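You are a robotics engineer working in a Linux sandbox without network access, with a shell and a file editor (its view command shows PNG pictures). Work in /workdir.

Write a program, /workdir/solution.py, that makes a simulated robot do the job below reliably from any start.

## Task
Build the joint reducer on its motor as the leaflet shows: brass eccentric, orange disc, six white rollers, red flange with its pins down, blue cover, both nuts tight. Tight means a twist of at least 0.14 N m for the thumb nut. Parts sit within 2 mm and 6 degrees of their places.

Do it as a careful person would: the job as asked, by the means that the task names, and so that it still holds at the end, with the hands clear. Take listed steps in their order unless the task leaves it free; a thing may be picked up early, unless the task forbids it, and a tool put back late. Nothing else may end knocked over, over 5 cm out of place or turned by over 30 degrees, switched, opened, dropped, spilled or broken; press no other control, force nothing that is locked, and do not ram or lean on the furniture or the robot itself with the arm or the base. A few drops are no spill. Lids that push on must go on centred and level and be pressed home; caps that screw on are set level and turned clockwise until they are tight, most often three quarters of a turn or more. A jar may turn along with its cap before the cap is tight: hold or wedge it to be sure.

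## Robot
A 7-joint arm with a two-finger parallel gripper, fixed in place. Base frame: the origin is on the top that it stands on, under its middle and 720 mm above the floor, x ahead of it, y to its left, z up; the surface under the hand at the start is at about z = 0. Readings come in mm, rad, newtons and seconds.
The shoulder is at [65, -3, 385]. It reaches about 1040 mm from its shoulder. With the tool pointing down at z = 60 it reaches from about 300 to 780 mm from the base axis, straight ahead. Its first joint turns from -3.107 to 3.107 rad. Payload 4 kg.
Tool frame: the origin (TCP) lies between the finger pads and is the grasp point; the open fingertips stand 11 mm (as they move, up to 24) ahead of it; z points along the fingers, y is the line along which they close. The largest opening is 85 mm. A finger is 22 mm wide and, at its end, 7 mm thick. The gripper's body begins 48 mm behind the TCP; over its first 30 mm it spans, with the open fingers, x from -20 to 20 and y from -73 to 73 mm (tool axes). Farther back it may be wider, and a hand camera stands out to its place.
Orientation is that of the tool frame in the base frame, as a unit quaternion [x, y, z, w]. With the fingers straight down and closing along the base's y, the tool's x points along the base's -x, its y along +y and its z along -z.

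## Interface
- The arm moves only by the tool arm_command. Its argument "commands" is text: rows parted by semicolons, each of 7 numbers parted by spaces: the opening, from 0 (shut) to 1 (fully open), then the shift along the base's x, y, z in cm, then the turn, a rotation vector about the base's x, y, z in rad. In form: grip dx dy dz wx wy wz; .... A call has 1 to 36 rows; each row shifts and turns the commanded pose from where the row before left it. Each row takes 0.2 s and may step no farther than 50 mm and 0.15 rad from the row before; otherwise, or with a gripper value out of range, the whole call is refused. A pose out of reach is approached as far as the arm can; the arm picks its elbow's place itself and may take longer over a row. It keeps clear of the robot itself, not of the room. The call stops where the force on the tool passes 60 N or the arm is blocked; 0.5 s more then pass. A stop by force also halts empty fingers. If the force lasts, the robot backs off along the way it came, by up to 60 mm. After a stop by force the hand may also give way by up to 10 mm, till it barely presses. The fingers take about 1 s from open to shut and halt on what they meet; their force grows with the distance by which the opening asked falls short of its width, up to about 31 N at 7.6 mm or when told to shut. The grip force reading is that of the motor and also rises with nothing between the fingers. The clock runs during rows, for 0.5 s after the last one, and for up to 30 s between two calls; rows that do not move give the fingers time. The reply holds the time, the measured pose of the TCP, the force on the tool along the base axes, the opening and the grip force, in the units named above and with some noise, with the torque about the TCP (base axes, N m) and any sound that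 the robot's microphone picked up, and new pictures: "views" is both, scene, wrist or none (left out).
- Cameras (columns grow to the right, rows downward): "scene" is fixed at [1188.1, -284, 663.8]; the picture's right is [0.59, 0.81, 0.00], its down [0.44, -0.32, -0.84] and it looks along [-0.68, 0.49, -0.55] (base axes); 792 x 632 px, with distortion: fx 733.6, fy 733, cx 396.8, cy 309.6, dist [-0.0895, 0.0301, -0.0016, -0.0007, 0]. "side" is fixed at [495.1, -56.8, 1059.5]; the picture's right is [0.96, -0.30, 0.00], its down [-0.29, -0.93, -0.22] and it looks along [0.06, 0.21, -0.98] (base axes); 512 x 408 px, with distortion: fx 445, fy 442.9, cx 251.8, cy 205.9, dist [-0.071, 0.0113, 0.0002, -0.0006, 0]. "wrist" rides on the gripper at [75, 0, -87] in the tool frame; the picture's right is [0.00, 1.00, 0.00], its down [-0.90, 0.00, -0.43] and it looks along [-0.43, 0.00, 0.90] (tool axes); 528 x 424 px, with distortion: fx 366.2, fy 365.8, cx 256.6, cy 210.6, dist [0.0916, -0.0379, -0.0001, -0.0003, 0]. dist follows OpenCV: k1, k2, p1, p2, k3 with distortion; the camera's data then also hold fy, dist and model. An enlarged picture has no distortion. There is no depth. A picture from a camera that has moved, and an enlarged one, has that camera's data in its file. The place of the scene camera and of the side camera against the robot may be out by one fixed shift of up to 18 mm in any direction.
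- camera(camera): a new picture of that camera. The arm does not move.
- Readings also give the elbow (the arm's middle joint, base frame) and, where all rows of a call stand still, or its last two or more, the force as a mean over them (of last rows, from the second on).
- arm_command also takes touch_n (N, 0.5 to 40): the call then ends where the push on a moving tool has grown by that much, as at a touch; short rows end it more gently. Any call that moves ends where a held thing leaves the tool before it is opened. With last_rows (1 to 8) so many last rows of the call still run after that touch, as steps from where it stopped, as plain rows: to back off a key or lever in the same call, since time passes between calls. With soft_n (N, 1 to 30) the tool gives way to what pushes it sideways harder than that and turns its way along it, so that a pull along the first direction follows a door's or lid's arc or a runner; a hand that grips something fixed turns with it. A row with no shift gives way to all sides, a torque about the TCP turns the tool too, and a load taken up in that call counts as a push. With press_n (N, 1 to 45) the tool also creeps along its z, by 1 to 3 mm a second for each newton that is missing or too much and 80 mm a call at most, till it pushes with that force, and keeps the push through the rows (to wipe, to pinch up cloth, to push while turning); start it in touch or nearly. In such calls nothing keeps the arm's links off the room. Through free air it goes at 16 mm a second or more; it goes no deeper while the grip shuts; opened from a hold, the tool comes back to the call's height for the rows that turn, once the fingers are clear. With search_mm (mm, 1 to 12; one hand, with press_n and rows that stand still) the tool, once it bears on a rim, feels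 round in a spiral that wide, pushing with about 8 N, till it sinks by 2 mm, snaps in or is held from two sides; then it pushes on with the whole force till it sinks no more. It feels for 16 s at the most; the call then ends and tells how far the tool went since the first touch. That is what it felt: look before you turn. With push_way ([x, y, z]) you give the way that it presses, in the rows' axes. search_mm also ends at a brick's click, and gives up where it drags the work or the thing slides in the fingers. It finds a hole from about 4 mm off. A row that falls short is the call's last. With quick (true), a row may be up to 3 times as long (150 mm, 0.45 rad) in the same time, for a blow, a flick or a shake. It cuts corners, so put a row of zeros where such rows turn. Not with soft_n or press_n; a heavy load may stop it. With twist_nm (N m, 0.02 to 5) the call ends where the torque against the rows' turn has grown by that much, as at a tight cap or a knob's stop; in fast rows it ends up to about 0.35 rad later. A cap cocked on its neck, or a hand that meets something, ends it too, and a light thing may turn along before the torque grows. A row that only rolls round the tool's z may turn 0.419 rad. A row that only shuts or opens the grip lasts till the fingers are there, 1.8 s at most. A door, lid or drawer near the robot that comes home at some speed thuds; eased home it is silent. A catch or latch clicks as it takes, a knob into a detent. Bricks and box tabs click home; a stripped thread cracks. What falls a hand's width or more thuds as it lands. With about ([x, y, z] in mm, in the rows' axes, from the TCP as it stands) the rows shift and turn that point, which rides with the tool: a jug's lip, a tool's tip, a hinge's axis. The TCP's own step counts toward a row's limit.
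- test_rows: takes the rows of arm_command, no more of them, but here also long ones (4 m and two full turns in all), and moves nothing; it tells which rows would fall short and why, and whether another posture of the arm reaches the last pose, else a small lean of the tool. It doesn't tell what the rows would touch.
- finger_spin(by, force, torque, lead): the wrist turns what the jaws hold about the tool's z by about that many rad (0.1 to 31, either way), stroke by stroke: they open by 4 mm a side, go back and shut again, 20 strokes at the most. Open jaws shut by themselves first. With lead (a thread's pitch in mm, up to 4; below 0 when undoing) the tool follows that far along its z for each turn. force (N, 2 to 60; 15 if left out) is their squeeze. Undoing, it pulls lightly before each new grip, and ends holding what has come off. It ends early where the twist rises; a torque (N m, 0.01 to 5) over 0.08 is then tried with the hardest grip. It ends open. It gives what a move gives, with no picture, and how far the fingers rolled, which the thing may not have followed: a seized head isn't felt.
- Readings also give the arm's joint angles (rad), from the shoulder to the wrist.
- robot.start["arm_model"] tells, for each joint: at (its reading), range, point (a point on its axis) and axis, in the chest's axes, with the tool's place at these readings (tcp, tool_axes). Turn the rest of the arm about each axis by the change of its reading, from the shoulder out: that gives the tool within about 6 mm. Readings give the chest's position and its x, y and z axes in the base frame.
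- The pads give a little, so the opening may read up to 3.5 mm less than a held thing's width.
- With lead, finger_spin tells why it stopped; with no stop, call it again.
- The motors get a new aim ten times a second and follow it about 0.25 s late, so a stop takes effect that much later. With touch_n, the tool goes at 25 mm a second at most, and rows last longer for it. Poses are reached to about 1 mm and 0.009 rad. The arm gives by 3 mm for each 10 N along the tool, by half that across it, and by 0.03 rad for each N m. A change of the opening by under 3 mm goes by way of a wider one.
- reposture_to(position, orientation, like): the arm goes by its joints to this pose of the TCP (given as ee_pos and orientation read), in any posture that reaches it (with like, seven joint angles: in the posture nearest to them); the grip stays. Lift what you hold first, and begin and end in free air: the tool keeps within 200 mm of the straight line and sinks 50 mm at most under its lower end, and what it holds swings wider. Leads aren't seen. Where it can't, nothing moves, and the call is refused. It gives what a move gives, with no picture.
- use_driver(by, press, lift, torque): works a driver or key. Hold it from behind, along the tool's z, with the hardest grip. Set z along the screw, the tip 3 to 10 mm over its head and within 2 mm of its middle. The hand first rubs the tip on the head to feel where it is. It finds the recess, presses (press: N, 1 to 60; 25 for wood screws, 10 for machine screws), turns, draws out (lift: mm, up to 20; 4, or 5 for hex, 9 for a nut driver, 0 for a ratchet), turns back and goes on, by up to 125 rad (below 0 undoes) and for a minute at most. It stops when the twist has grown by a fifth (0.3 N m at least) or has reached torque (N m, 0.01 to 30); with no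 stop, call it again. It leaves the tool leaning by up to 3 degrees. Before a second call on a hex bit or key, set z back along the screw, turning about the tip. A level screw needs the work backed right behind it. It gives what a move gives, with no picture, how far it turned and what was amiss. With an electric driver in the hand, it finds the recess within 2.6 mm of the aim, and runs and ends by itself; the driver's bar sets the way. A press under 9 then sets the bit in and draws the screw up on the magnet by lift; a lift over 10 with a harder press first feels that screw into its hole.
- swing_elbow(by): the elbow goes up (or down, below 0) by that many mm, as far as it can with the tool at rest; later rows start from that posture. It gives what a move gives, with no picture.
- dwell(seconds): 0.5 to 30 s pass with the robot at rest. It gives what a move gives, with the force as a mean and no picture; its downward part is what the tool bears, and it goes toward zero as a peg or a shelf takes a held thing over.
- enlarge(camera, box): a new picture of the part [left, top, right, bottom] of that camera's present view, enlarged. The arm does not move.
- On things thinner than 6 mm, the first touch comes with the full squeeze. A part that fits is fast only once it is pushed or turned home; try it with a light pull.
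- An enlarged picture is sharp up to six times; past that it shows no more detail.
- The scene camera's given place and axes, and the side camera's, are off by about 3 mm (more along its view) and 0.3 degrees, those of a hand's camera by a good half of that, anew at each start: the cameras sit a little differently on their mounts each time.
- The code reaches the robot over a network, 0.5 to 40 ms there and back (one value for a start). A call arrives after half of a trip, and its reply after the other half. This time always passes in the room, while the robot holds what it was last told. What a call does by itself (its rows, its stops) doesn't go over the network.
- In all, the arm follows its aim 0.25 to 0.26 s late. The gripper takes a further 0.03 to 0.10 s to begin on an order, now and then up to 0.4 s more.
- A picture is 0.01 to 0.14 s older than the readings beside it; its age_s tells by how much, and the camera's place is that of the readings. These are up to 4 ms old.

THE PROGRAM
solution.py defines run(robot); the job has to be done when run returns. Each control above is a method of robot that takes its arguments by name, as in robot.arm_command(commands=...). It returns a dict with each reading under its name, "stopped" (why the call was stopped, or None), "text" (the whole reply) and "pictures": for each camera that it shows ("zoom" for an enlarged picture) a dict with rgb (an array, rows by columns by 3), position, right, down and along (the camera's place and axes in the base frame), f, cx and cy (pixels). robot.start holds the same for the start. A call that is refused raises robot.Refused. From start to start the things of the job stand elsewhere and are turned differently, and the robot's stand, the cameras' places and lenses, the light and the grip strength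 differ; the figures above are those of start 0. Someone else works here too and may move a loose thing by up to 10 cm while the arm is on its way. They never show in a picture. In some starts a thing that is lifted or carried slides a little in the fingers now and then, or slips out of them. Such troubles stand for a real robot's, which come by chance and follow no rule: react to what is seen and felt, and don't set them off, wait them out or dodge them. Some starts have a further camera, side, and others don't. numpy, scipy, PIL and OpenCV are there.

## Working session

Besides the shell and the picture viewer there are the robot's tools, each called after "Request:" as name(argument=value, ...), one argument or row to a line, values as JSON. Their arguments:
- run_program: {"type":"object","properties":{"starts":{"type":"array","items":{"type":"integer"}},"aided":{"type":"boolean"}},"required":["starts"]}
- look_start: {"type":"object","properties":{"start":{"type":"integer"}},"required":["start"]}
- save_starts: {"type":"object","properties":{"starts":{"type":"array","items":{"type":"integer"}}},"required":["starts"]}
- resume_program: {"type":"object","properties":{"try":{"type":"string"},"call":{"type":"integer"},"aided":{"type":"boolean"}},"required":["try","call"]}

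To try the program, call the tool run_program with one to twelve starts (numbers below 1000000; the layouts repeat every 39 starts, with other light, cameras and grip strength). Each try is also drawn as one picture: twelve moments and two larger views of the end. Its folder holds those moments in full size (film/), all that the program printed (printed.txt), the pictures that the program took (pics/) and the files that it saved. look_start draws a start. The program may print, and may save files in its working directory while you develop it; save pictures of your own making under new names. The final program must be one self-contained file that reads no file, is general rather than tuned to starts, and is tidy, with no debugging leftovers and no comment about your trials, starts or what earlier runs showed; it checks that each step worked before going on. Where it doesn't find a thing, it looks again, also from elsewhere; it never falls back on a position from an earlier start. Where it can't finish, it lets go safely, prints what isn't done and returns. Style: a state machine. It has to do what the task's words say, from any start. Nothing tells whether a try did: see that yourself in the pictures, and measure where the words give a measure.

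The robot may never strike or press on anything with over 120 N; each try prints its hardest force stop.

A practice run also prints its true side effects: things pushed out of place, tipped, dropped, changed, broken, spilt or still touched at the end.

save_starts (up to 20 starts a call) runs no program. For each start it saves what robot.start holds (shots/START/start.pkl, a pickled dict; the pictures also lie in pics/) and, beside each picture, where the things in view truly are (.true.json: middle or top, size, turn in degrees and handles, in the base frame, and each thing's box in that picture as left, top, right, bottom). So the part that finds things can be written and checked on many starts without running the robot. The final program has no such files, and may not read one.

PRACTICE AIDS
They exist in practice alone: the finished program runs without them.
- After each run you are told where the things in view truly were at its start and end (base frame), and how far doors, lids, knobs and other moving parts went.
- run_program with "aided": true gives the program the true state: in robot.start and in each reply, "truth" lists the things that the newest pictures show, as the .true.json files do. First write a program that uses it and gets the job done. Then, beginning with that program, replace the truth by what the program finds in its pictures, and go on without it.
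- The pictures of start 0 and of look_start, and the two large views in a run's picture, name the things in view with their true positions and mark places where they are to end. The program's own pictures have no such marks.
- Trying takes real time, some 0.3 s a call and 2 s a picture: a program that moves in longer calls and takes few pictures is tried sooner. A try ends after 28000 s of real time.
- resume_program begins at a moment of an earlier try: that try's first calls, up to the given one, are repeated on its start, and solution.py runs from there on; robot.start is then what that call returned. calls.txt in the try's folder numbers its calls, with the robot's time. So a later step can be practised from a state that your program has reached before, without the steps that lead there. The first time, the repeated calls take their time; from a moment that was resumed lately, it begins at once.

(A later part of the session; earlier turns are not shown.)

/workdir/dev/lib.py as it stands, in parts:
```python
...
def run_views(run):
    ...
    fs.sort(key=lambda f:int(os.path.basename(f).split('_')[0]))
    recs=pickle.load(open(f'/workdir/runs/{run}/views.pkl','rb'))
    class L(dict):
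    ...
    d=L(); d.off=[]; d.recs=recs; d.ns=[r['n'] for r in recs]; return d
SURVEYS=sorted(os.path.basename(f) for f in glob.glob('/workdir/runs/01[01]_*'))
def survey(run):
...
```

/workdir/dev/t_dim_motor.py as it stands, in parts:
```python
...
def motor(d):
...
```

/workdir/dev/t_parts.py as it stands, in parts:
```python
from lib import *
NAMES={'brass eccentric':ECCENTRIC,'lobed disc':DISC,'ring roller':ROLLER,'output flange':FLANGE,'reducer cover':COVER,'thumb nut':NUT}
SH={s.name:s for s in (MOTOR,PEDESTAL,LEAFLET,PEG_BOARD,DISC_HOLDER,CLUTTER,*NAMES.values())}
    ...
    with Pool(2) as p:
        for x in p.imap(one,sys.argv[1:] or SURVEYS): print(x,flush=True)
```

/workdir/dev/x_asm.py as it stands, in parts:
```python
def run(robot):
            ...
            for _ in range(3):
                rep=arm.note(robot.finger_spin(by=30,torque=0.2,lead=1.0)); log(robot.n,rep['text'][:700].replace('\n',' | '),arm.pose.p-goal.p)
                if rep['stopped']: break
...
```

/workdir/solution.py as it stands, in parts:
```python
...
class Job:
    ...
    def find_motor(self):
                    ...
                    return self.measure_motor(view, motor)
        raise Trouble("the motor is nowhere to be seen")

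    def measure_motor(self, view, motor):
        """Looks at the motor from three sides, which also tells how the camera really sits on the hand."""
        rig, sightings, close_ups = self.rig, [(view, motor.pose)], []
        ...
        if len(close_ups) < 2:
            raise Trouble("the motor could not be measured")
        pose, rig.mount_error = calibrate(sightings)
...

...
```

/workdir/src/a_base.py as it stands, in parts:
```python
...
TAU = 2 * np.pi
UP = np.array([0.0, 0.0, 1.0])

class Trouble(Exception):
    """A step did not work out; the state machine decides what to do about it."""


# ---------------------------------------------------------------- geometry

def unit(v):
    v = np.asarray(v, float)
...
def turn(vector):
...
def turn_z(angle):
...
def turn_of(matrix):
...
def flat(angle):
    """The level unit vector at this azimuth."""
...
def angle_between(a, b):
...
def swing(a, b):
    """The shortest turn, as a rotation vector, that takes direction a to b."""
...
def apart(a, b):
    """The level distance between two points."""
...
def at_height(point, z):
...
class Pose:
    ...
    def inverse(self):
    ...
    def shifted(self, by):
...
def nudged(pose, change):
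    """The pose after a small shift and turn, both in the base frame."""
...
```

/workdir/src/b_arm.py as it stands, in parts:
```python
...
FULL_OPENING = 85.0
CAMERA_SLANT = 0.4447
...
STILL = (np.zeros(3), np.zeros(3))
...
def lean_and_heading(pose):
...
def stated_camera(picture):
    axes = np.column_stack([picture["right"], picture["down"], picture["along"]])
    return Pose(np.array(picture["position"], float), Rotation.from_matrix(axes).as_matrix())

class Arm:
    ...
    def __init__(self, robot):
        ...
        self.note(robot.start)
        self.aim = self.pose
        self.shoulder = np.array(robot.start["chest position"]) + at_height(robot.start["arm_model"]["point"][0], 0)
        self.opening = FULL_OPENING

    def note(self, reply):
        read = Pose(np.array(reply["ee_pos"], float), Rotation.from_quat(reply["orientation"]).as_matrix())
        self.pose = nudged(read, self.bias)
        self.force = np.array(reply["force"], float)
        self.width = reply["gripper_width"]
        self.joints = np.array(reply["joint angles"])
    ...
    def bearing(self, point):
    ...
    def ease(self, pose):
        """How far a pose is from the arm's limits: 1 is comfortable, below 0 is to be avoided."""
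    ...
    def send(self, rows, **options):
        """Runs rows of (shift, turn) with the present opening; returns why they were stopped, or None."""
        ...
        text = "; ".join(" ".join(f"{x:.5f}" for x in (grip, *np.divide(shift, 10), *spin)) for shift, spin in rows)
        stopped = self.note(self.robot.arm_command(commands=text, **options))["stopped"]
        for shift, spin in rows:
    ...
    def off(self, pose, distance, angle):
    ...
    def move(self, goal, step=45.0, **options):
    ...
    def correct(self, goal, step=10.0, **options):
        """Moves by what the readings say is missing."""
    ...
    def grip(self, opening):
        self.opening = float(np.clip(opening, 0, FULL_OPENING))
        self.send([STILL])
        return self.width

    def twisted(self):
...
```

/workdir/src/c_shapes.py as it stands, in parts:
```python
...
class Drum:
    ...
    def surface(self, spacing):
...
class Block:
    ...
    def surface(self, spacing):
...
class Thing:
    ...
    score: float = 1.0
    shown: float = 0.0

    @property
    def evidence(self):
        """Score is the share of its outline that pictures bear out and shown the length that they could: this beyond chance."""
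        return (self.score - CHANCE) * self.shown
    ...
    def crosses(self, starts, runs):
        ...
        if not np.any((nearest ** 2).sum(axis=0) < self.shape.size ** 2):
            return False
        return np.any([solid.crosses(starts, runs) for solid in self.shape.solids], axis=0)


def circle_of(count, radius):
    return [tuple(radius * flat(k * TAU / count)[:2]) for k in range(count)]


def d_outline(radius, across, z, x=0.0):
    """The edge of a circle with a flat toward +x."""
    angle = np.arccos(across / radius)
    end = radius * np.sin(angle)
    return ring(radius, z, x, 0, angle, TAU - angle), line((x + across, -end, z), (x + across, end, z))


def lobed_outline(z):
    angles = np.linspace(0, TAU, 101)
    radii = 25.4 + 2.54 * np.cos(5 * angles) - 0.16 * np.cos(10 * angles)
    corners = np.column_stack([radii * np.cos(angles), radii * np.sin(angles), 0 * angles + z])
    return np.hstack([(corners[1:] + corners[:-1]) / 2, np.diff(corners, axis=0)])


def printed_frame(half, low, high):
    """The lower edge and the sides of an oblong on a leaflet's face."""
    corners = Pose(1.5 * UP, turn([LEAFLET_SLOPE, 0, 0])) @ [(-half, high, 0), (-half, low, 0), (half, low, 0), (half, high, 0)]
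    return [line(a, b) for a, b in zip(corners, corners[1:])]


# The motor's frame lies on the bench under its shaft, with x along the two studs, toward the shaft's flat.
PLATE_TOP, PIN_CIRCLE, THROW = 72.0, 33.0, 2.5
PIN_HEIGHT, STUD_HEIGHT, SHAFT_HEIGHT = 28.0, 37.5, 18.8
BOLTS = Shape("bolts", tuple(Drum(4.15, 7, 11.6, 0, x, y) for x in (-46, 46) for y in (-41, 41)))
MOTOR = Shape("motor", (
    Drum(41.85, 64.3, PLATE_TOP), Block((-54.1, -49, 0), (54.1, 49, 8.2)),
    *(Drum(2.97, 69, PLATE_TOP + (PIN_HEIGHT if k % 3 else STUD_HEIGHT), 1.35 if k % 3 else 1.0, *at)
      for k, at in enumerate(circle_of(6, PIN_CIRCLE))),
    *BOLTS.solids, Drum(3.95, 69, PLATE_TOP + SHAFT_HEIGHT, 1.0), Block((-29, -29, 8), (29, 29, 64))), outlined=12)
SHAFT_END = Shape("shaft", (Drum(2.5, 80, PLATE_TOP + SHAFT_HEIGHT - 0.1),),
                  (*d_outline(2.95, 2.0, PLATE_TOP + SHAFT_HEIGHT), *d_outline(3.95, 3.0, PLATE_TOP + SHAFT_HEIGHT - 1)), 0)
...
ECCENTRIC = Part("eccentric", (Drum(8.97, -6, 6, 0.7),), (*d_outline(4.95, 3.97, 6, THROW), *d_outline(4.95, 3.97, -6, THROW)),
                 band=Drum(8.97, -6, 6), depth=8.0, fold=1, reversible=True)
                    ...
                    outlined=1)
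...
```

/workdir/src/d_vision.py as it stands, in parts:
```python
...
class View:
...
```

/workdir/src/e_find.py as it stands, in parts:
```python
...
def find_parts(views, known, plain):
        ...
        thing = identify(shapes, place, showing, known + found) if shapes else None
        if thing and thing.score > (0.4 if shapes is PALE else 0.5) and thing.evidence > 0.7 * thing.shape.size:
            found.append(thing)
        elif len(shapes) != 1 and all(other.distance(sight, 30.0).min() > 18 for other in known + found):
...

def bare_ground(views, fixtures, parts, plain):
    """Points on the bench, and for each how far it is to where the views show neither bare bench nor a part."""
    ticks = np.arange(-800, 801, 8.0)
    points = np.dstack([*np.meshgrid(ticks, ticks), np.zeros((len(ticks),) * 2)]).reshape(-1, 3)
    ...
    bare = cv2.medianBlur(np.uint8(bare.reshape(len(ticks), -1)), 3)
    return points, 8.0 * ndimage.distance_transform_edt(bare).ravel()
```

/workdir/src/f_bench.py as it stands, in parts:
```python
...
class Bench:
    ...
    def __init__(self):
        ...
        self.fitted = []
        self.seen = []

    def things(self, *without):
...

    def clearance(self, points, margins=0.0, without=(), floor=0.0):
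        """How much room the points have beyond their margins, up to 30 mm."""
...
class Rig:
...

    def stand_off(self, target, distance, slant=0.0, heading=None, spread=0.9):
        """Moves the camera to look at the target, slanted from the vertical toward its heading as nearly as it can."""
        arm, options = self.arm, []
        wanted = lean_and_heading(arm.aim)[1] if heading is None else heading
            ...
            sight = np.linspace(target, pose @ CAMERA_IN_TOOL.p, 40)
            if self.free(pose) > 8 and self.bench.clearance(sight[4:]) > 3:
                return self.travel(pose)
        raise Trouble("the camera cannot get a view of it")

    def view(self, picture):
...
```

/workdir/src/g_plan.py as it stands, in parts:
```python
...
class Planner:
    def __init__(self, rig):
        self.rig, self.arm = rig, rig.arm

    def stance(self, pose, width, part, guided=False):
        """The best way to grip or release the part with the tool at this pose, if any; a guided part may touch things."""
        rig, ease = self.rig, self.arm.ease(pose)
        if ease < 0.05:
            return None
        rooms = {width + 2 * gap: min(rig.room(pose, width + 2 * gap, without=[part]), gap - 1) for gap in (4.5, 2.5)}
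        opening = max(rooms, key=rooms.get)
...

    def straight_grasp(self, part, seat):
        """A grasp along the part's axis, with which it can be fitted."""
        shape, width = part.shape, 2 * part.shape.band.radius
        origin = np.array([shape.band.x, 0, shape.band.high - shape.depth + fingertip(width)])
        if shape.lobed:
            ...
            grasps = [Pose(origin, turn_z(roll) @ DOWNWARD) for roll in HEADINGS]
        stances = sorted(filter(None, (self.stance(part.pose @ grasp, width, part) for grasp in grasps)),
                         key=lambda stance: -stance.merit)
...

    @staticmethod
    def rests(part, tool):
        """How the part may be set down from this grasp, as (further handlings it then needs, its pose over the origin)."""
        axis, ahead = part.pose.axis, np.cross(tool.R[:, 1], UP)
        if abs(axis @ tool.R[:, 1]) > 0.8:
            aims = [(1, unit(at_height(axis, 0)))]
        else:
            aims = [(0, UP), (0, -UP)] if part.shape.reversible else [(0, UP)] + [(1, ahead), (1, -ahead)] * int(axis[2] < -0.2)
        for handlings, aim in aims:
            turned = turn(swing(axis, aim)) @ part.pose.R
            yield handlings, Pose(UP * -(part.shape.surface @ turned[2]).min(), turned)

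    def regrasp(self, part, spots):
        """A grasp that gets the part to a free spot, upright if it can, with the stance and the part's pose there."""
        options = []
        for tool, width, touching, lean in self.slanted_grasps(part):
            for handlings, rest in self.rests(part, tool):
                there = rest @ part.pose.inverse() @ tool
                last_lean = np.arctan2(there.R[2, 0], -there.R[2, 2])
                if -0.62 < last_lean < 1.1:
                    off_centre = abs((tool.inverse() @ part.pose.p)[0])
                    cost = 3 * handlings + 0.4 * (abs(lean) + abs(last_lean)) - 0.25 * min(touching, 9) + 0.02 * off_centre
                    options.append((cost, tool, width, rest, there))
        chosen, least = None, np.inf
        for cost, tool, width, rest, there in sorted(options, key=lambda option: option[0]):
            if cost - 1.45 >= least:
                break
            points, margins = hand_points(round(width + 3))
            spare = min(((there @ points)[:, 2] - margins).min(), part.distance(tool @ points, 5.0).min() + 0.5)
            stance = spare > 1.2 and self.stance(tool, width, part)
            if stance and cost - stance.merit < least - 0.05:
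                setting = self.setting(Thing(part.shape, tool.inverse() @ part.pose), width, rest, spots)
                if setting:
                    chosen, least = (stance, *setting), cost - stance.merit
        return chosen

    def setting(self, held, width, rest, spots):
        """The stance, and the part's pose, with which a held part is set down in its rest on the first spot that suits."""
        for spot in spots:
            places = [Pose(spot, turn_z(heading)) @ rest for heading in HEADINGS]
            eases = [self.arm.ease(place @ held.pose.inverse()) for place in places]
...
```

View /workdir/my/a.png

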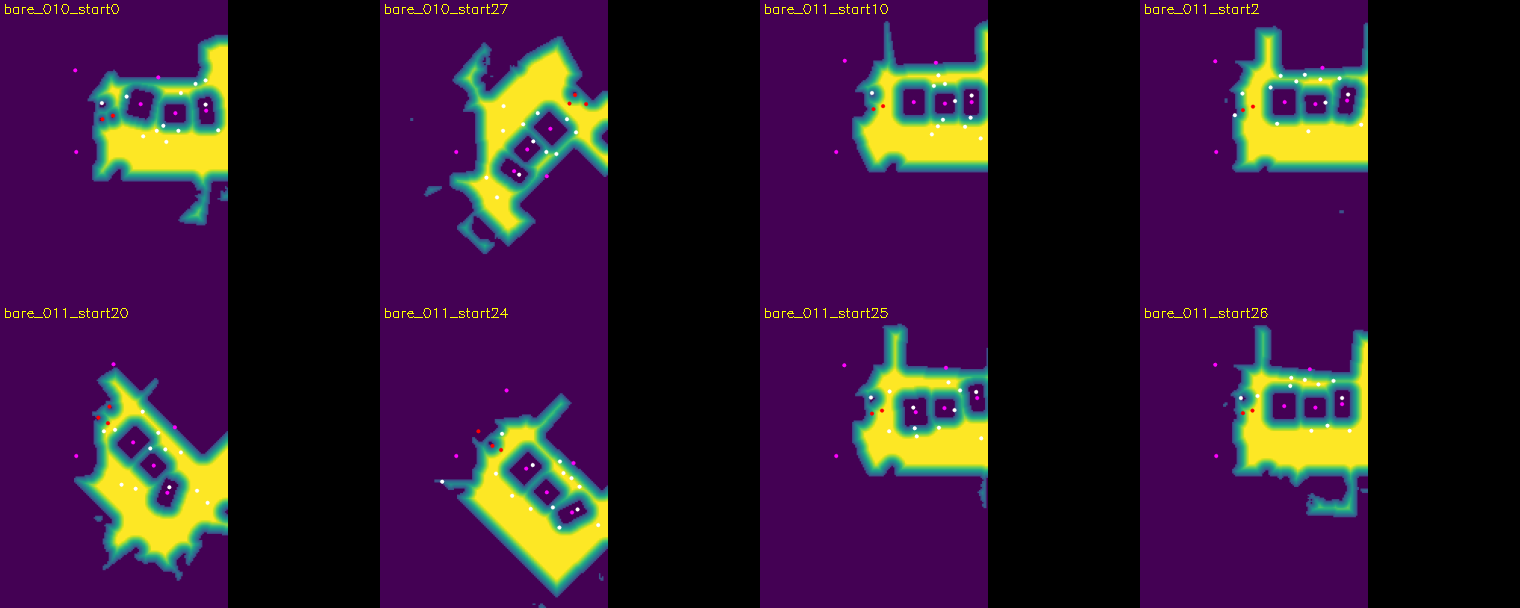

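```bash
cd /workdir && python3 - <<'E'
def sub(path,a,b):
    s=open(path).read(); assert s.count(a)==1,(path,a,s.count(a)); open(path,'w').write(s.replace(a,b))
sub('src/e_find.py','''        if thing and thing.score > (0.4 if shapes is PALE else 0.5) and thing.evidence > 0.7 * thing.shape.size:
''','''        score, evidence = (0.4, 0.7) if shapes is PALE else (0.45, 2.0)
        if thing and thing.score > score and thing.evidence > evidence * thing.shape.size:
''')
sub('src/e_find.py','''def bare_ground(views, fixtures, parts, plain):
    """Points on the bench, and for each how far it is to where the views show neither bare bench nor a part."""
''','''def bare_ground(views, fixtures, parts, plain):
    """Points among the things, each with how far it is to where the views show neither bare bench nor a part."""
''')
sub('src/e_find.py','''    return points, 8.0 * ndimage.distance_transform_edt(bare).ravel()
''','''    among = cv2.convexHull(np.float32([thing.pose.p[:2] for thing in fixtures + parts]))
    return [(point, room) for point, room in zip(points, 8.0 * ndimage.distance_transform_edt(bare).ravel())
            if room > 20 and cv2.pointPolygonTest(among, point[:2].tolist(), True) > -30]
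''')
sub('src/a_base.py','''class Trouble(Exception):
    """A step did not work out; the state machine decides what to do about it."""
''','''class Trouble(Exception):
    """A step did not work out; the state machine decides what to do about it."""


class Dropped(Trouble):
    """The part has left the fingers."""
''')
b='src/b_arm.py'
sub(b,'''        self.opening = FULL_OPENING

''','''        self.opening, self.load_width = FULL_OPENING, 0.0

''')
sub(b,'''            self.aim = self.pose
        return stopped
''','''            self.aim = self.pose
        if self.width < 0.55 * self.load_width - 1:
            raise Dropped("the part slipped out of the fingers")
        return stopped
''')
sub(b,'''        self.opening = float(np.clip(opening, 0, FULL_OPENING))
        self.send([STILL])
        return self.width
''','''        self.opening, self.load_width = float(np.clip(opening, 0, FULL_OPENING)), 0.0
        self.send([STILL])
        return self.width

    def spin(self, **options):
        """Turns what the fingers hold, stroke by stroke, and lets go; returns how far, and why it stopped, or None."""
        self.load_width = 0.0
        reply = self.note(self.robot.finger_spin(**options))
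        self.aim, self.opening = self.pose, self.width
        return abs(reply["fingers rolled"]), reply["stopped"]
''')
f='src/f_bench.py'
sub(f,'''        self.seen = []
''','''        self.ground = []
        self.tint = None
''')
sub(f,'''    def clearance(self''','''    def take_stock(self, views):
        """Brings the list of loose things in line with what the views show."""
        for part in [thing for thing in self.loose if thing.shape is not CLUTTER]:
            showing = [view for view in views if view.shows(part.pose.p, 10)]
            if showing:
                seen = refine(part, showing, (1.5, 1.5, 0, 0, 0, 0), in_the_way(part.pose.p, showing, self.things(part)))
                if seen.score > max(0.55, part.score - 0.1):
                    part.pose = seen.pose
                elif seen.score < 0.3 and seen.shown > 4 * part.shape.size:
                    self.loose.remove(part)
        self.loose += find_parts(views, self.things(), self.tint)

    def clearance(self''')
sub(f,'''            if self.free(pose) > 8 and self.bench.clearance(sight[4:]) > 3:
                return self.travel(pose)
''','''            if self.room(pose, FULL_OPENING, floor=self.floor) > 8 and self.bench.clearance(sight[4:], without=without) > 3:
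                self.travel(pose)
                if arm.opening < FULL_OPENING:
                    arm.grip(FULL_OPENING)
                return True
''')
sub(f,'''        raise Trouble("the camera cannot get a view of it")
''','''        return False

    def approach(self, goal):
        """Goes the last stretch to the goal gently, and corrects what the arm is off by."""
        arm = self.arm
        way = arm.aim.p - goal.p
        for rest in (14.0, 0.0):
            if arm.correct(goal.shifted(unit(way) * min(rest, np.linalg.norm(way))), 5.0, touch_n=6):
                raise Trouble("the hand met something")
        for _ in range(3):
            if apart(arm.pose.p, goal.p) > 0.5 or arm.off(goal, 1.0, 0.012):
                arm.correct(goal, touch_n=6)

    def release(self, opening):
        self.held = None
        self.arm.grip(opening)

    def feel_held(self):
        """Measures how the part sits between the fingers, where it may have slid or tipped."""
        shape, pose = self.held.shape, self.held.pose
        view = self.look_at(self.arm.pose @ pose.p, shape.size + 14)
        tool, spin = view.blinds[0].pose, 0.03 * (shape.fold < 24)
        fits = [refine(Thing(shape, tool @ pose), [view], (1.0, 0.5, 0.3, 0.005, 0.01, spin), frame=tool.R)]
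        down = tool.inverse().R @ -UP * (1, 0, 1)
        for slid, tipped in product((0.0, 3.0, 6.0), (0.0, -0.15, 0.15)):
            guess = nudged(pose, np.array([*(slid * down), 0, tipped, 0]))
            fit = refine(Thing(shape, tool @ guess), [view], (1.0, 0.5, 2.0, 0.005, 0.08, spin), frame=tool.R)
            fits.append(replace(fit, score=fit.score - 0.04))
        seen = best(fits)
        self.held = Thing(shape, tool.inverse() @ seen.pose, seen.score)
        return view
''')
sub(f,'''    def stand_off(self, target, distance, slant=0.0, heading=None, spread=0.9):
        """Moves the camera to look at the target, slanted from the vertical toward its heading as nearly as it can."""
''','''    def stand_off(self, target, distance, slant=0.0, heading=None, spread=0.9, without=()):
        """Moves the camera to look at the target, as nearly as it can at that slant and heading; tells if it could."""
''')
g='src/g_plan.py'
s=open(g).read()
s=s[:s.index('    @staticmethod\n    def rests')]+'''    @staticmethod
    def rests(part, tool):
        """How the part may be set down from this grasp, as (cost, its pose over the origin), the cheapest first."""
        axis, ahead, options = part.pose.axis, unit(np.cross(tool.R[:, 1], UP)), []
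        if abs(axis @ tool.R[:, 1]) > 0.8:
            aims = [(1, unit(at_height(axis, 0)))]
        else:
            aims = [(0, UP), (0, -UP)] if part.shape.reversible else [(0, UP)]
            aims += [(1 if axis[2] < -0.2 else 2, way) for way in (ahead, -ahead) if part.shape.size < 20]
            aims += [(3, -UP)]
        for handlings, aim in aims:
            turned = turn(swing(axis, aim)) @ part.pose.R
            there = turned @ part.pose.R.T @ tool.R
            lean = np.arctan2(there[2, 0], -there[2, 2])
            if -0.62 < lean < 1.1:
                options.append((3 * handlings + 0.4 * abs(lean), Pose(UP * -(part.shape.surface @ turned[2]).min(), turned)))
        return sorted(options, key=lambda option: option[0])

    def regrasp(self, part):
        """A grasp with which the part can be set down on a free spot, upright if that can be."""
        options, spots = [], self.free_spots(part)
        for tool, width, touching, lean in self.slanted_grasps(part):
            off_centre = abs((tool.inverse() @ part.pose.p)[0])
            options += [(cost + 0.4 * abs(lean) - 0.25 * min(touching, 9) + 0.02 * off_centre, tool, width, rest)
                        for cost, rest in self.rests(part, tool)[:1]]
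        chosen, least = None, np.inf
        for cost, tool, width, rest in sorted(options, key=lambda option: option[0]):
            if cost - 1.45 >= least:
                break
            held, (points, margins) = Thing(part.shape, tool.inverse() @ part.pose), hand_points(round(width + 3))
            spare = min(((rest @ held.pose.inverse() @ points)[:, 2] - margins).min(), held.distance(points, 5.0).min() + 0.5)
            stance = spare > 1.2 and self.stance(tool, width, part)
            if stance and cost - stance.merit < least - 0.05 and self.setting(held, width, rest, spots):
                chosen, least = stance, cost - stance.merit
        return chosen

    def setting(self, held, width, rest, spots):
        """The stance with which a held part is set down in its rest on the first spot that suits."""
        for spot in spots:
            places = [Pose(spot, turn_z(heading)) @ rest for heading in HEADINGS]
            eases = [self.arm.ease(place @ held.pose.inverse()) for place in places]
            for k in np.argsort(eases)[::-1]:
                tool = places[k] @ held.pose.inverse()
                stance = eases[k] > 0.35 and self.stance(tool, width, Thing(held.shape, places[k]), True)
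                if stance and self.rig.room(tool, stance.opening, floor=-50) > 6:
                    return stance
        return None

    def setting_down(self, held, width):
        """The best stance to set down what is held, from a little higher if the fingers would touch the bench first."""
        part = Thing(held.shape, self.arm.pose @ held.pose)
        spots = self.free_spots(part)
        stances = (self.setting(held, width, rest.shifted(UP * gap), spots)
                   for _, rest in self.rests(part, self.arm.pose) for gap in (0, 2, 5, 10))
        return next(filter(None, stances), None)

    def free_spots(self, part):
        """Up to a dozen places within easy reach where the part has room on the bench, the best first."""
        bench, spots = self.rig.bench, []
        need = max(part.shape.size + 8, part.shape.band.radius + 24)
        points = np.array([point for point, room in bench.ground if room > need]).reshape(-1, 3)
        columns = points[:, None] + np.outer((5, 40, 80), UP)
        room = np.min([thing.distance(columns, 150.0).min(axis=1) for thing in bench.things(part)], axis=0)
        reach = np.linalg.norm((points - self.arm.shoulder)[:, :2], axis=1)
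        cost = 0.2 * np.linalg.norm(points - part.pose.p, axis=1) + 0.2 * abs(reach - 520) - np.minimum(room - need, 45)
        for k in np.argsort(cost):
            if len(spots) < 12 and room[k] > need and 410 < reach[k] < 670 and all(apart(points[k], spot) > 30 for spot in spots):
                spots.append(points[k])
        return spots
'''
s=s.replace('''        self.rig, self.arm = rig, rig.arm
''','''        self.rig, self.arm = rig, rig.arm
        self.failed = []
''').replace('''        if ease < 0.05:
            return None
        rooms''','''        if ease < 0.05 or any(np.linalg.norm(pose.p - other.p) < 6 and abs(pose.R - other.R).max() < 0.4 for other in self.failed):
            return None
        rooms''')
s=s.replace('''    def straight_grasp(self, part, seat):
        """A grasp along the part's axis, with which it can be fitted."""''','''    def straight_grasp(self, part, seat):
        """A grasp along the part's axis, with which it can be fitted; it may be partly on its seat already."""''').replace("(self.stance(part.pose @ grasp, width, part) for grasp in grasps)","(self.stance(part.pose @ grasp, width, part, guided) for grasp in grasps)").replace('''        shape, width = part.shape, 2 * part.shape.band.radius
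        origin''','''        shape, width, guided = part.shape, 2 * part.shape.band.radius, apart(part.pose.p, seat.p) < 5
        origin''')
open(g,'w').write(s)
E
cat > src/h_job.py <<'E'


# ---------------------------------------------------------------- the job

@dataclass(frozen=True)
class Step:
    """A part's place over the motor's plate, the top of what it goes over, and how far it is then screwed down."""
    shape: Part
    place: tuple
    entry: float
    thread: float = 0.0


STEPS = (Step(ECCENTRIC, (-THROW, 0, 6), SHAFT_HEIGHT), Step(DISC, (-THROW, 0, 5), 12.0),
         *(Step(ROLLER, (*at, 10), PIN_HEIGHT if k % 3 else STUD_HEIGHT) for k, at in enumerate(circle_of(6, PIN_CIRCLE))),
         Step(FLANGE, (0, 0, 23), SHAFT_HEIGHT), Step(COVER, (0, 0, 29), 42.5),
         *(Step(NUT, (side * PIN_CIRCLE, 0, 39), STUD_HEIGHT, 6.0) for side in (1, -1)))
NUT_TORQUE, NUT_PITCH = 0.2, 1.0
MOST_SETBACKS, MOST_GRASPS = 10, 12
SURVEYS = ((260, 440, 0.0), (230, 350, 0.5), (400, 440, 0.5))


class Job:
    """The states. Each is a method that does its work, checks it and returns the next state, or raises Trouble."""

    def __init__(self, robot):
        self.rig = Rig(robot)
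        self.arm, self.bench, self.planner = self.rig.arm, self.rig.bench, Planner(self.rig)
        self.motor = self.sighting = self.part = self.stance = self.retreat = self.lost = None
        self.for_seat = False
        self.done = self.setbacks = self.grasps = self.surveys = self.misfits = 0

    @property
    def step(self):
        return STEPS[self.done]

    @property
    def seat(self):
        return self.motor.pose @ Pose(np.array(self.step.place) + PLATE_TOP * UP)

    # Finding things

    def find_motor(self):
        rig = self.rig
        places = [place for name, picture in rig.robot.start["pictures"].items() if name != "wrist"
                  for place in motor_guesses(View(picture), 2)]
        places += [at_height(self.arm.shoulder + 480 * flat(bearing), 0) for bearing in (0, 0.8, -0.8, 1.6, -1.6, 2.4, -2.4)]
        rig.floor = HIGH_FLOOR
        for place in places:
            if rig.stand_off(place, 450, heading=self.arm.bearing(place)):
                for guess in motor_guesses(rig.look(), 2):
                    view = rig.look_at(guess + 50 * UP, 85)
                    self.sighting = view, fit_motor(view, guess)
                    if self.sighting[1].score > 0.5:
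                        return self.measure_motor
        raise Trouble("the motor is nowhere to be seen")

    def measure_motor(self):
        """Looks at the motor from three sides, which also tells how the camera really sits on the hand."""
        rig, (view, motor) = self.rig, self.sighting
        sightings, close_ups = [(view, motor.pose)], []
        shaft = at_height(motor.pose.p, PLATE_TOP + SHAFT_HEIGHT)
        rig.floor = 120.0
        for side in (0.0, 1.75, -1.75):
            if rig.stand_off(shaft, 185, -CAMERA_SLANT, self.arm.bearing(shaft) + side):
                view = rig.look_at(shaft - 15 * UP, 62)
                seen = refine(slide(motor, view, 10, 1.0), [view], (5, 5, 4, 0.01, 0.01, 0.05), reaches=(3, 2, 1.2, 0.8, 0.5, 0.4, 0.3))
                if seen.score > 0.45:
                    sightings.append((view, seen.pose))
                    close_ups.append(rig.look_at(shaft, 0))
        if len(close_ups) < 2:
            raise Trouble("the motor could not be measured")
        pose, rig.mount_error = calibrate(sightings)
        for view in close_ups:
            view.camera = view.stated @ rig.mount_error
        flats = [sum(refine(Thing(SHAFT_END, pose.turned(UP * half)), [view], (0.2, 0.2, 0, 0, 0, 0), reaches=(0.4, 0.3)).score
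                     for view in close_ups) for half in (0, np.pi)]
        self.motor = Thing(MOTOR, pose.turned(UP * np.pi * np.argmax(flats)))
        self.bench.fixtures.append(self.motor)
        return self.survey

    def survey(self):
        """Looks over the whole bench, each time from other places."""
        rig, bench, middle, views = self.rig, self.bench, self.motor.pose.p, []
        radius, distance, offset = SURVEYS[self.surveys % len(SURVEYS)]
        self.surveys += 1
        rig.floor = LOW_FLOOR if bench.ground else HIGH_FLOOR
        for place in [middle, *(middle + radius * flat(self.arm.bearing(middle) + offset + k * TAU / 6) for k in range(6))]:
            if rig.stand_off(place, distance, heading=self.arm.bearing(place), without=bench.things()):
                views += rig.tiles()
        if not views:
            raise Trouble("the bench could not be looked over")
        bench.fixtures += find_fixtures(views, self.motor, bench.fixtures)
        bench.loose = [thing for thing in bench.loose if thing.shape is not CLUTTER]
        bench.tint = bench_tint(views) if bench.tint is None else bench.tint
        bench.take_stock(views)
        bench.ground += bare_ground(views, bench.fixtures, [thing for thing in bench.loose if thing.shape is not CLUTTER], bench.tint)
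        rig.floor = LOW_FLOOR
        return self.choose

    def search(self):
        """Looks round the place where a part was lost."""
        place, self.lost = at_height(self.lost, 0), None
        if self.rig.stand_off(place, 330, without=self.bench.things()):
            self.bench.take_stock(self.rig.tiles())
        return self.choose

    def choose(self):
        if self.done == len(STEPS):
            return self.park
        parts = [thing for thing in self.bench.loose if thing.shape is self.step.shape]
        if not parts:
            self.setbacks += 3
            return self.survey if self.setbacks <= MOST_SETBACKS else self.give_up
        self.part = max(parts, key=lambda part: min(part.score, 0.62) - 0.3 * part.refusals - apart(part.pose.p, self.seat.p) / 1e4)
        return self.inspect

    def inspect(self):
        """Measures the part from close by, from the side and from above, and takes stock of its neighbours."""
        rig, bench, part, views = self.rig, self.bench, self.part, []
        place = part.pose.p
        for slant, spread in ((-0.9, 0.2), (0.0, 0.9)):
            if rig.stand_off(place, 170 + part.shape.size, slant, spread=spread, without=[part]):
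                views.insert(0, rig.look_at(place, part.shape.size + 24))
        if not views:
            part.refusals += 1
            raise Trouble("the camera cannot get a view of the part")
        seen = identify(PALE if part.shape in PALE else (part.shape,), place, views, bench.things(part), 0.55)
        bench.loose.remove(part)
        if seen.score < 0.45:
            self.lost = place
            if seen.score > 0.33:
                bench.loose.append(Thing(CLUTTER, Pose(at_height(place, 0))))
            raise Trouble(f"there is no {part.shape.name} where one was seen")
        self.part = replace(seen, refusals=part.refusals)
        bench.loose.append(self.part)
        bench.take_stock([rig.look()], self.part)
        return self.plan if seen.shape is part.shape else self.choose

    # Handling a part

    def plan(self):
        """Takes the part straight to its seat if it can, else to a better place first, else moves its neighbour."""
        part, planner = self.part, self.planner
        self.stance = planner.straight_grasp(part, self.seat) if part.shape is self.step.shape else None
        self.for_seat = self.stance is not None
        self.stance = self.stance or planner.regrasp(part)
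        if self.stance:
            return self.pick
        part.refusals += 1
        self.setbacks += 1
        near = [thing for thing in self.bench.loose if thing.shape is not CLUTTER and thing.refusals < part.refusals
                and apart(thing.pose.p, part.pose.p) < thing.shape.size + 70]
        if not near or self.setbacks > MOST_SETBACKS:
            raise Trouble(f"the fingers cannot get at the {part.shape.name}")
        self.part = min(near, key=lambda thing: apart(thing.pose.p, part.pose.p) - thing.shape.size)
        return self.inspect

    def pick(self):
        rig, arm, part, stance = self.rig, self.arm, self.part, self.stance
        self.grasps += 1
        if self.grasps > MOST_GRASPS:
            return self.give_up
        arm.grip(stance.opening)
        rig.travel(stance.hover)
        view = rig.look_at(part.pose.p, part.shape.size + 20)
        seen = refine(part, [view], (1, 1, 0, 0, 0, 0), self.bench.things(part))
        if seen.shown > 3 * part.shape.size and (seen.score < 0.33 or apart(seen.pose.p, part.pose.p) > 2.5):
            raise Trouble(f"the {part.shape.name} has moved")
        self.retreat = stance.hover
        self.planner.failed.append(stance.pose)
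        rig.approach(stance.pose)
        if abs(arm.grip(0) - stance.width) > 3.5:
            arm.grip(stance.opening)
            raise Trouble(f"the fingers did not get the {part.shape.name}")
        self.planner.failed.pop()
        held = arm.pose.inverse() @ part.pose
        rig.held, arm.load_width = Thing(part.shape, held.shifted((0, 0 if part.shape.lobed else -held.p[1], 0))), arm.width
        self.bench.loose.remove(part)
        self.back_out()
        rig.feel_held()
        return self.carry if self.for_seat else self.set_down

    def back_out(self):
        if self.retreat is not None:
            self.arm.move(self.retreat, 15.0)
            self.retreat = None

    def set_down(self):
        rig, arm = self.rig, self.arm
        stance = self.planner.setting_down(rig.held, arm.width)
        if not stance:
            raise Trouble(f"there is no place to set the {rig.held.shape.name} down")
        place = stance.pose @ rig.held.pose
        rig.travel(stance.hover)
        rig.feel_held()
        goal = stance.pose.shifted(UP * (place.p[2] - (stance.pose @ rig.held.pose.p)[2]))
        self.retreat = stance.hover
        rig.approach(goal.shifted(3 * UP))
        arm.correct(goal.shifted(-3 * UP), 2.0, touch_n=3)
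        self.part = Thing(rig.held.shape, arm.pose @ rig.held.pose)
        self.bench.loose.append(self.part)
        rig.release(stance.opening)
        self.back_out()
        return self.inspect if self.part.shape is self.step.shape else self.choose

    def carry(self):
        """Brings the part over its seat, and again if it has shifted in the fingers on the way."""
        rig = self.rig
        for _ in range(3):
            stance, before = self.planner.seating(rig.held, self.seat), rig.held.pose
            if not stance:
                break
            rig.travel(stance.hover)
            rig.feel_held()
            self.stance = replace(stance, pose=stance.pose @ before @ rig.held.pose.inverse())
            if np.linalg.norm(before.p - rig.held.pose.p) < 1.5 and angle_between(before.axis, rig.held.pose.axis) < 0.03:
                return self.insert
        return self.set_down

    def insert(self):
        """Lowers the part onto its seat, or onto its thread; where it catches, the hand feels for the hole."""
        rig, arm, step = self.rig, self.arm, self.step
        goal = self.stance.pose.shifted(UP * step.thread)
        self.retreat = self.stance.hover
        rig.approach(self.stance.pose.shifted(UP * (step.entry + 2 - step.place[2] - step.shape.surface[:, 2].min())))
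        arm.correct(goal.shifted(-2 * UP), 2.0 if step.thread else 4.0, touch_n=4 if step.thread else 8)
        for _ in range(2):
            if arm.pose.p[2] > goal.p[2] + 2:
                arm.send([STILL] * 3, press_n=12, search_mm=3)
                arm.aim = arm.pose
        if arm.pose.p[2] > goal.p[2] + 2:
            self.misfits += 1
            raise Trouble(f"the {step.shape.name} does not go home")
        if step.thread:
            return self.screw
        rig.release(self.stance.opening)
        return self.verify

    def screw(self):
        self.rig.held = None
        for _ in range(6):
            _, stopped = self.arm.spin(by=30, torque=NUT_TORQUE, lead=NUT_PITCH)
            if stopped:
                break
        return self.verify

    def verify(self):
        """Looks whether the part is on its seat, stuck above it, or gone."""
        rig, bench, step, seat = self.rig, self.bench, self.step, self.seat
        if self.retreat is not None:
            self.retreat = Pose(at_height(self.arm.pose.p, self.retreat.p[2]), self.arm.pose.R)
        self.back_out()
        views, things = [rig.look_at(seat.p, step.shape.size + 24)], bench.things()
        slack = (0.7, 0.7, 1.0, 0, 0, 0.1 * (step.shape.fold < 24))
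        seen = best(refine(Thing(step.shape, seat.shifted(UP * up)), views, slack, things) for up in range(0, 30, 3))
        if seen.score > 0.45 and seen.pose.p[2] < seat.p[2] + 2.5:
            bench.fitted.append(Thing(step.shape, seat))
            self.done += 1
            self.setbacks = self.grasps = self.misfits = 0
            self.planner.failed.clear()
            return self.choose
        if seen.score > 0.45:
            bench.loose.append(seen)
        else:
            self.lost = seat.p
        raise Trouble(f"the {step.shape.name} is not on its seat")

    # Troubles and endings

    def after(self, trouble):
        """The state that follows a trouble."""
        self.setbacks += 1
        self.trouble = trouble
        if isinstance(trouble, Dropped):
            self.lost, self.rig.held, self.arm.load_width = self.arm.pose @ self.rig.held.pose.p, None, 0.0
        beyond = self.setbacks - MOST_SETBACKS
        return self.recover if beyond <= 0 else self.give_up if beyond <= 5 else None

    def recover(self):
        if self.lost is not None and apart(self.lost, self.seat.p) < 5 and isinstance(self.trouble, Dropped):
            self.lost = None
            return self.verify
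        self.back_out()
        if self.motor is None:
            return self.find_motor
        if self.rig.held:
            return self.carry if self.for_seat and self.misfits % 2 else self.set_down
        return self.choose if self.lost is None else self.search

    def give_up(self):
        self.setbacks = max(self.setbacks, MOST_SETBACKS + 1)
        self.back_out()
        if self.rig.held:
            self.set_down()
        return self.park

    def park(self):
        self.rig.travel(self.rig.neutral(Pose(at_height(self.arm.pose.p, 350))))
        return None


def run(robot):
    job = Job(robot)
    state = job.find_motor
    while state:
        try:
            state = state()
        except (Trouble, robot.Refused) as trouble:
            state = job.after(trouble)
    if job.done < len(STEPS):
        print("Not done:", ", ".join(step.shape.name for step in STEPS[job.done:]))
    else:
        print("The reducer is built.")
E
python3 - <<'E'
def sub(path,a,b):
    s=open(path).read(); assert s.count(a)==1,(path,a,s.count(a)); open(path,'w').write(s.replace(a,b))
sub('/workdir/src/c_shapes.py','''    shown: float = 0.0
''','''    shown: float = 0.0
    refusals: int = 0
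''')
sub('/workdir/src/f_bench.py','''    def take_stock(self, views):
        """Brings the list of loose things in line with what the views show."""
        for part in [thing for thing in self.loose if thing.shape is not CLUTTER]:''','''    def take_stock(self, views, measured=None):
        """Brings the list of loose things, but for one just measured, in line with what the views show."""
        for part in [thing for thing in self.loose if thing.shape is not CLUTTER and thing is not measured]:''')
E
cat > dev/hooks.py <<'E'
import json,functools,pickle,time,traceback
LOG=open('log.txt','w')
def log(*a): print(*a,file=LOG,flush=True)
np.set_printoptions(precision=1,suppress=True,linewidth=220)
VIEWS=[]; STATES=[]; G={}
NAMES={'brass eccentric':ECCENTRIC,'lobed disc':DISC,'ring roller':ROLLER,'output flange':FLANGE,'reducer cover':COVER,'thumb nut':NUT}
class Spy:
    def __init__(s,r): s.r=r; s.start=r.start; s.Refused=r.Refused; s.n=0; s.last=r.start; s.truth=r.start.get('truth') or []; s.clock=0
    def __getattr__(s,k):
        f=getattr(s.r,k)
        def g(**kw):
            rep=f(**kw); s.n+=1; s.last=rep; s.clock=rep.get('clock',s.clock)
            if k in('camera','enlarge'): s.truth=rep.get('truth') or []
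            t=rep['text']
            if k=='finger_spin' or rep.get('stopped') or 'sound' in t or 'heard' in t:
                log('     ',s.n,k,{a:b for a,b in kw.items() if a not in('commands','position','orientation','like')},'p',np.array(rep.get('ee_pos',0)),'w',rep.get('gripper_width'),'|',t[t.rfind(']]')+2:].replace('\n',' ')[:170])
            return rep
        return g
def near_truth(thing):
    T=[t for t in G['robot'].truth if NAMES.get(t['name']) is thing.shape]
    if not T: return ''
    t=min(T,key=lambda t:np.linalg.norm(thing.pose.p-t['centre']))
    return f"err{thing.pose.p-t['centre']} truetilt {t['tilt']}"
def show(t): return f"{t.shape.name[:4]}{t.pose.p.round().astype(int)}"+('' if t.shape is CLUTTER else f"t{np.degrees(angle_between(t.pose.axis,UP)):.0f}s{t.score*100:.0f}")
def dump(t): return t and (t.shape.name,t.pose.p,t.pose.R,t.score)
_view=Rig.view
def view(self,picture):
    v=_view(self,picture); v.n=self.robot.n
    VIEWS.append(dict(n=v.n,pic={k:x for k,x in picture.items() if k!='rgb'},tool=(v.blinds[0].pose.p,v.blinds[0].pose.R),width=self.arm.width,mount=(self.mount_error.p,self.mount_error.R),truth=self.robot.truth))
    return v
Rig.view=view
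_untwist=Rig.untwist
def untwist(self):
    log('   UNTWIST',self.arm.pose.p,self.arm.joints); _untwist(self)
Rig.untwist=untwist
_feel=Rig.feel_held
def feel(self):
    b=self.held.pose; v=_feel(self); h=self.held
    log('   held',self.robot.n,h.pose.p,'d',h.pose.p-b.p,np.degrees(turn_of(h.pose.R@b.R.T)),f's{h.score:.2f} w{self.arm.width}',near_truth(Thing(h.shape,v.blinds[0].pose@h.pose))); return v
Rig.feel_held=feel
_stock=Bench.take_stock
def stock(self,views,*a):
    b=list(self.loose); _stock(self,views,*a)
    new=[show(t) for t in self.loose if t not in b]; gone=[show(t) for t in b if t not in self.loose]
    if new or gone: log('   stock +',' '.join(new),' -',' '.join(gone))
Bench.take_stock=stock
_identify=identify
def identify(shapes,place,views,things,sure=None):
    t=_identify(shapes,place,views,things,*([sure] if sure else []))
    if sure: log('   ident',[v.n for v in views],show(t),'d',t.pose.p-place,near_truth(t))
    return t
_best=best
def best(things):
    things=list(things); t=_best(things)
    if G.get('state')=='verify': log('   verify',(G['job'].seat.inverse()@t.pose).p,f'yaw{np.degrees((G["job"].seat.inverse()@t.pose).yaw):.1f} s{t.score:.2f}',[round(x.score*100) for x in things],near_truth(t))
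    return t
def wrap_state(name):
    f=getattr(Job,name)
    def g(self):
        G['job']=self; G['state']=name; r=G['robot']; t0=time.process_time(); n0=r.n
        STATES.append(dict(n=r.n,state=name,done=self.done,fix=[dump(t) for t in self.bench.fixtures],loose=[dump(t) for t in self.bench.loose],fitted=[dump(t) for t in self.bench.fitted],part=dump(self.part),held=dump(self.rig.held),tool=(self.arm.pose.p,self.arm.pose.R)))
        note=''
        try:
            nxt=f(self)
            if name=='plan' and self.stance:
                l=np.degrees(np.linalg.norm(lean_and_heading(self.stance.pose)[0])); note=f'seat={self.for_seat} lean{l:.0f} m{self.stance.merit:.2f} w{self.stance.width:.0f} o{self.stance.opening:.0f} h{(self.stance.pose.inverse()@self.part.pose).p}'
            if name=='survey': note=' '.join(show(t) for t in self.bench.fixtures[1:])+f' ground{len(self.bench.ground)}'
            if name=='choose' and self.done<12 and self.part: note=show(self.part)
            if name=='insert': note=f'{self.arm.pose.p-self.stance.pose.p}'
            return nxt
        except Exception as e:
            note=f'!!! {type(e).__name__}: {e}'
            if isinstance(e,(Trouble,r.Refused)): G.setdefault('troubles',[]).append(f'{self.done}:{name}:{str(e)[-22:]}')
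            raise
        finally:
            log(f'{n0}-{r.n} [{self.done}] {name} {time.process_time()-t0:.0f}s',note)
            if name in('survey','verify','park','recover'): pickle.dump((VIEWS,STATES,np.array([[*p,d] for p,d in self.bench.ground]),self.bench.tint,self.arm.shoulder),open('views.pkl','wb'))
    g.__name__=name; setattr(Job,name,g)
for _n in 'find_motor measure_motor survey search choose inspect plan pick set_down carry insert screw verify recover give_up park'.split(): wrap_state(_n)
_run=run
def run(robot):
    G['robot']=robot=Spy(robot)
    try: _run(robot)
    except Exception: log(traceback.format_exc()); print('CRASH',traceback.format_exc()[-300:])
    j=G['job']; pickle.dump((VIEWS,STATES,np.array([[*p,d] for p,d in j.bench.ground]),j.bench.tint,j.arm.shoulder),open('views.pkl','wb'))
    print(f'calls {robot.n} cpu {time.process_time():.0f}',' '.join(G.get('troubles',[]))[:400])
E
cat > dev/t_plan.py <<'E'
from lib import *
SH={s.name:s for s in (MOTOR,PEDESTAL,LEAFLET,PEG_BOARD,DISC_HOLDER,CLUTTER,ECCENTRIC,DISC,ROLLER,FLANGE,COVER,NUT)}
class Fake:
    def __init__(s,n): s.start=pickle.load(open(f'/workdir/shots/{n}/start.pkl','rb'))
def one(r):
    T,P,D=pickle.load(open(f'/workdir/my/bench_{r}.pkl','rb')); T=[Thing(SH[n],Pose(p,R),s) for n,p,R,s in T]
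    job=Job(Fake(r.split('start')[1])); b=job.bench; job.motor=T[0]; job.rig.floor=LOW_FLOOR
    b.loose=[t for t in T if t.shape is CLUTTER or isinstance(t.shape,Part)]; b.fixtures=[t for t in T if t not in b.loose]
    among=cv2.convexHull(np.float32([t.pose.p[:2] for t in T if t.shape is not CLUTTER]))
    b.ground=[(p,d) for p,d in zip(P,D) if d>20 and cv2.pointPolygonTest(among,p[:2].tolist(),True)>-30]
    out=[]
    for job.done in range(12):
        job.choose(); part=job.part; o=f'{part.shape.name[:3]}'
        for k in range(4):
            t0=time.time(); st=job.planner.straight_grasp(part,job.seat)
            if st: o+=f' S{st.merit:.1f}'+(f'({time.time()-t0:.0f}s)' if time.time()-t0>4 else ''); break
            st=job.planner.regrasp(part)
            if not st: o+=f' NONE{part.pose.p.round()}t{np.degrees(angle_between(part.pose.axis,UP)):.0f} spots{len(job.planner.free_spots(part))}'; break
            b.loose.remove(part); held=Thing(part.shape,st.pose.inverse()@part.pose); job.arm.pose=st.hover
            put=job.planner.setting_down(held,st.width); new=Thing(part.shape,put.pose@held.pose)
            if new.shape.reversible and new.pose.axis[2]<-.5: new.pose=new.pose@Pose(np.zeros(3),DOWNWARD)
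            ln=lambda p:np.degrees(np.arctan2(p.R[2,0],-p.R[2,2]))
            o+=f' R[t{np.degrees(angle_between(part.pose.axis,UP)):.0f}>{np.degrees(angle_between(new.pose.axis,UP)):.0f} l{ln(st.pose):.0f}>{ln(put.pose):.0f} m{st.merit:.1f} {time.time()-t0:.0f}s]'
            part=new; b.loose.append(part)
        b.loose.remove(part); b.fitted.append(Thing(part.shape,job.seat)); out.append(o)
    return r[4:]+' '+' | '.join(out)
if __name__=='__main__':
    from multiprocessing import Pool
    with Pool(2) as p:
        for x in p.imap(one,sys.argv[1:] or [r for r in RUNS if '32' not in r]): print(x,flush=True)
E
sed -i 's/^SURVEYS=/RUNS=/' dev/lib.py; sed -i 's/or SURVEYS/or RUNS/' dev/t_parts.py
export OMP_NUM_THREADS=1 OPENBLAS_NUM_THREADS=1; time python3 dev/t_plan.py
```

```text
start0 ecc S1.6 | dis S1.8 | rol S1.5 | rol S1.8 | rol S1.2 | rol R[t0>0 l15>15 m1.8 3s] S1.8 | rol R[t0>0 l-15>-15 m1.8 2s] S1.8 | rol R[t88>0 l-35>57 m0.9 1s] S1.8 | fla S1.8 | cov R[t0>0 l-35>-35 m1.8 1s] S1.8 | nut S1.5 | nut S1.8
start27 ecc S1.3 | dis R[t0>0 l-15>-15 m1.8 1s] S1.1 | rol R[t0>0 l-15>-15 m1.8 3s] S1.7 | rol R[t0>0 l-15>-15 m1.8 2s] S1.7 | rol R[t0>0 l0>0 m1.4 8s] R[t0>0 l0>0 m1.4 10s] R[t0>0 l0>0 m1.4 10s] R[t0>0 l0>0 m1.4 10s] | rol S1.8 | rol S1.8 | rol R[t0>0 l-15>-15 m1.7 2s] S1.4 | fla R[t0>0 l-28>-28 m1.5 1s] S1.5 | cov R[t0>0 l-15>-15 m1.5 2s] S1.4 | nut R[t0>0 l-28>-28 m1.8 5s] S1.7 | nut S1.8
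start10 ecc R[t92>90 l0>2 m1.8 2s] R[t90>90 l0>-0 m1.8 1s] R[t90>90 l0>0 m1.7 1s] R[t90>90 l0>0 m1.8 1s] | dis S1.4 | rol S1.8 | rol R[t0>0 l0>0 m1.5 10s] S1.8 | rol S1.8 | rol S1.8 | rol S1.8 | rol S1.7 | fla S1.7 | cov R[t0>0 l-35>-35 m1.5 1s] S1.8 | nut S1.8 | nut S1.8
start2 ecc S1.6 | dis S1.8 | rol R[t0>0 l-15>-15 m1.8 15s] S1.8 | rol S1.6 | rol S1.8 | rol S1.7 | rol R[t0>0 l-15>-15 m1.7 2s] S1.8 | rol S1.4 | fla S1.2 | cov R[t0>0 l-35>-35 m1.8 1s] S1.8 | nut S1.8 | nut S1.8
start20 ecc S1.8 | dis S1.8 | rol R[t0>0 l-15>-15 m1.7 3s] S1.8 | rol R[t0>0 l-15>-15 m1.5 2s] S1.8 | rol R[t0>0 l-15>-15 m1.3 4s] S1.8 | rol S1.8 | rol S1.3 | rol R[t0>0 l-28>-28 m1.5 2s] S1.4 | fla S1.5 | cov S1.8 | nut S1.2 | nut R[t0>0 l-35>-35 m1.5 7s] S1.5
start24 ecc S1.7 | dis S1.8 | rol S1.6 | rol R[t0>0 l-15>-15 m1.7 2s] S1.8 | rol S1.8 | rol S1.8 | rol R[t0>0 l-15>-15 m1.8 3s] S1.8 | rol S1.8 | fla S1.8 | cov R[t0>0 l15>15 m1.8 1s] S1.8 | nut S1.8 | nut R[t0>0 l-28>-28 m1.8 1s] S1.8
start25 ecc R[t91>90 l-15>-15 m0.9 1s] R[t90>90 l0>0 m1.8 1s] R[t90>90 l0>0 m1.8 1s] R[t90>90 l0>-0 m1.8 1s] | dis R[t0>0 l15>15 m1.8 1s] S1.3 | rol S1.6 | rol S1.8 | rol S1.8 | rol S1.2 | rol S1.4 | rol R[t0>0 l-15>-15 m1.5 2s] S1.8 | fla S1.5 | cov R[t0>0 l55>55 m1.4 0s] S1.8 | nut S1.8 | nut R[t0>0 l-15>-15 m1.8 14s] S1.8
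start26 ecc R[t0>0 l30>30 m1.1 2s] S1.8 | dis S1.8 | rol S1.8 | rol S1.8 | rol S1.8 | rol S1.8 | rol S1.8 | rol R[t0>0 l-15>-15 m1.8 2s] S1.7 | fla S1.8 | cov R[t0>0 l-35>-35 m1.6 1s] S1.8 | nut S1.8 | nut S1.8
start3 ecc R[t0>0 l15>15 m1.4 3s] S1.8 | dis S1.8 | rol S1.6 | rol S1.8 | rol R[t0>0 l-15>-15 m1.8 2s] S1.5 | rol S1.8 | rol R[t0>0 l-15>-15 m1.7 2s] S1.5 | rol S1.4 | fla S1.8 | cov R[t0>0 l-35>-35 m1.6 1s] S1.8 | nut S1.8 | nut R[t75>90 l-15>-0 m1.7 1s] R[t90>90 l0>0 m1.6 1s] R[t90>90 l0>0 m1.6 1s] R[t90>90 l0>0 m1.6 1s]
start36 ecc R[t0>0 l-15>-15 m1.3 3s] S1.8 | dis S1.7 | rol S1.0 | rol R[t0>0 l0>0 m1.4 13s] S1.8 | rol S1.8 | rol S1.8 | rol S1.4 | rol R[t0>0 l-15>-15 m1.5 2s] S1.6 | fla S1.8 | cov R[t0>0 l-35>-35 m1.8 1s] S1.8 | nut S1.8 | nut S1.8
start5 ecc R[t91>90 l0>1 m1.7 1s] R[t90>90 l0>-0 m1.8 1s] R[t90>90 l0>-0 m1.8 1s] R[t90>90 l0>-0 m1.8 2s] | dis R[t0>0 l30>30 m1.4 1s] S1.3 | rol S1.6 | rol R[t92>90 l0>-2 m1.6 2s] R[t90>0 l-28>62 m1.1 1s] S1.8 | rol S1.8 | rol S1.8 | rol S1.8 | rol S1.2 | fla R[t0>0 l45>45 m1.5 0s] S1.8 | cov S1.8 | nut S1.8 | nut S1.8
start6 ecc R[t0>0 l30>30 m1.4 1s] S1.8 | dis S1.8 | rol S1.8 | rol S1.8 | rol S1.8 | rol S1.4 | rol S1.6 | rol R[t0>0 l-15>-15 m1.6 2s] S1.8 | fla S1.8 | cov R[t0>0 l-35>-35 m1.5 1s] S1.8 | nut S1.8 | nut R[t180>180 l0>-0 m0.9 13s] R[t180>180 l0>0 m1.3 17s] R[t180>90 l62>-28 m1.2 12s] R[t90>90 l0>-0 m1.8 1s]
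start9 ecc S1.8 | dis S1.8 | rol S1.6 | rol S1.4 | rol S1.8 | rol S1.8 | rol S1.7 | rol S1.1 | fla S1.8 | cov R[t0>0 l45>45 m1.5 1s] S1.8 | nut R[t151>180 l0>29 m1.0 1s] R[t180>90 l62>-28 m1.2 12s] R[t90>90 l0>-0 m1.8 1s] R[t90>90 l0>-0 m1.8 1s] | nut S1.8
real	3m54.806s
user	7m20.488s
sys	0m0.353s
```

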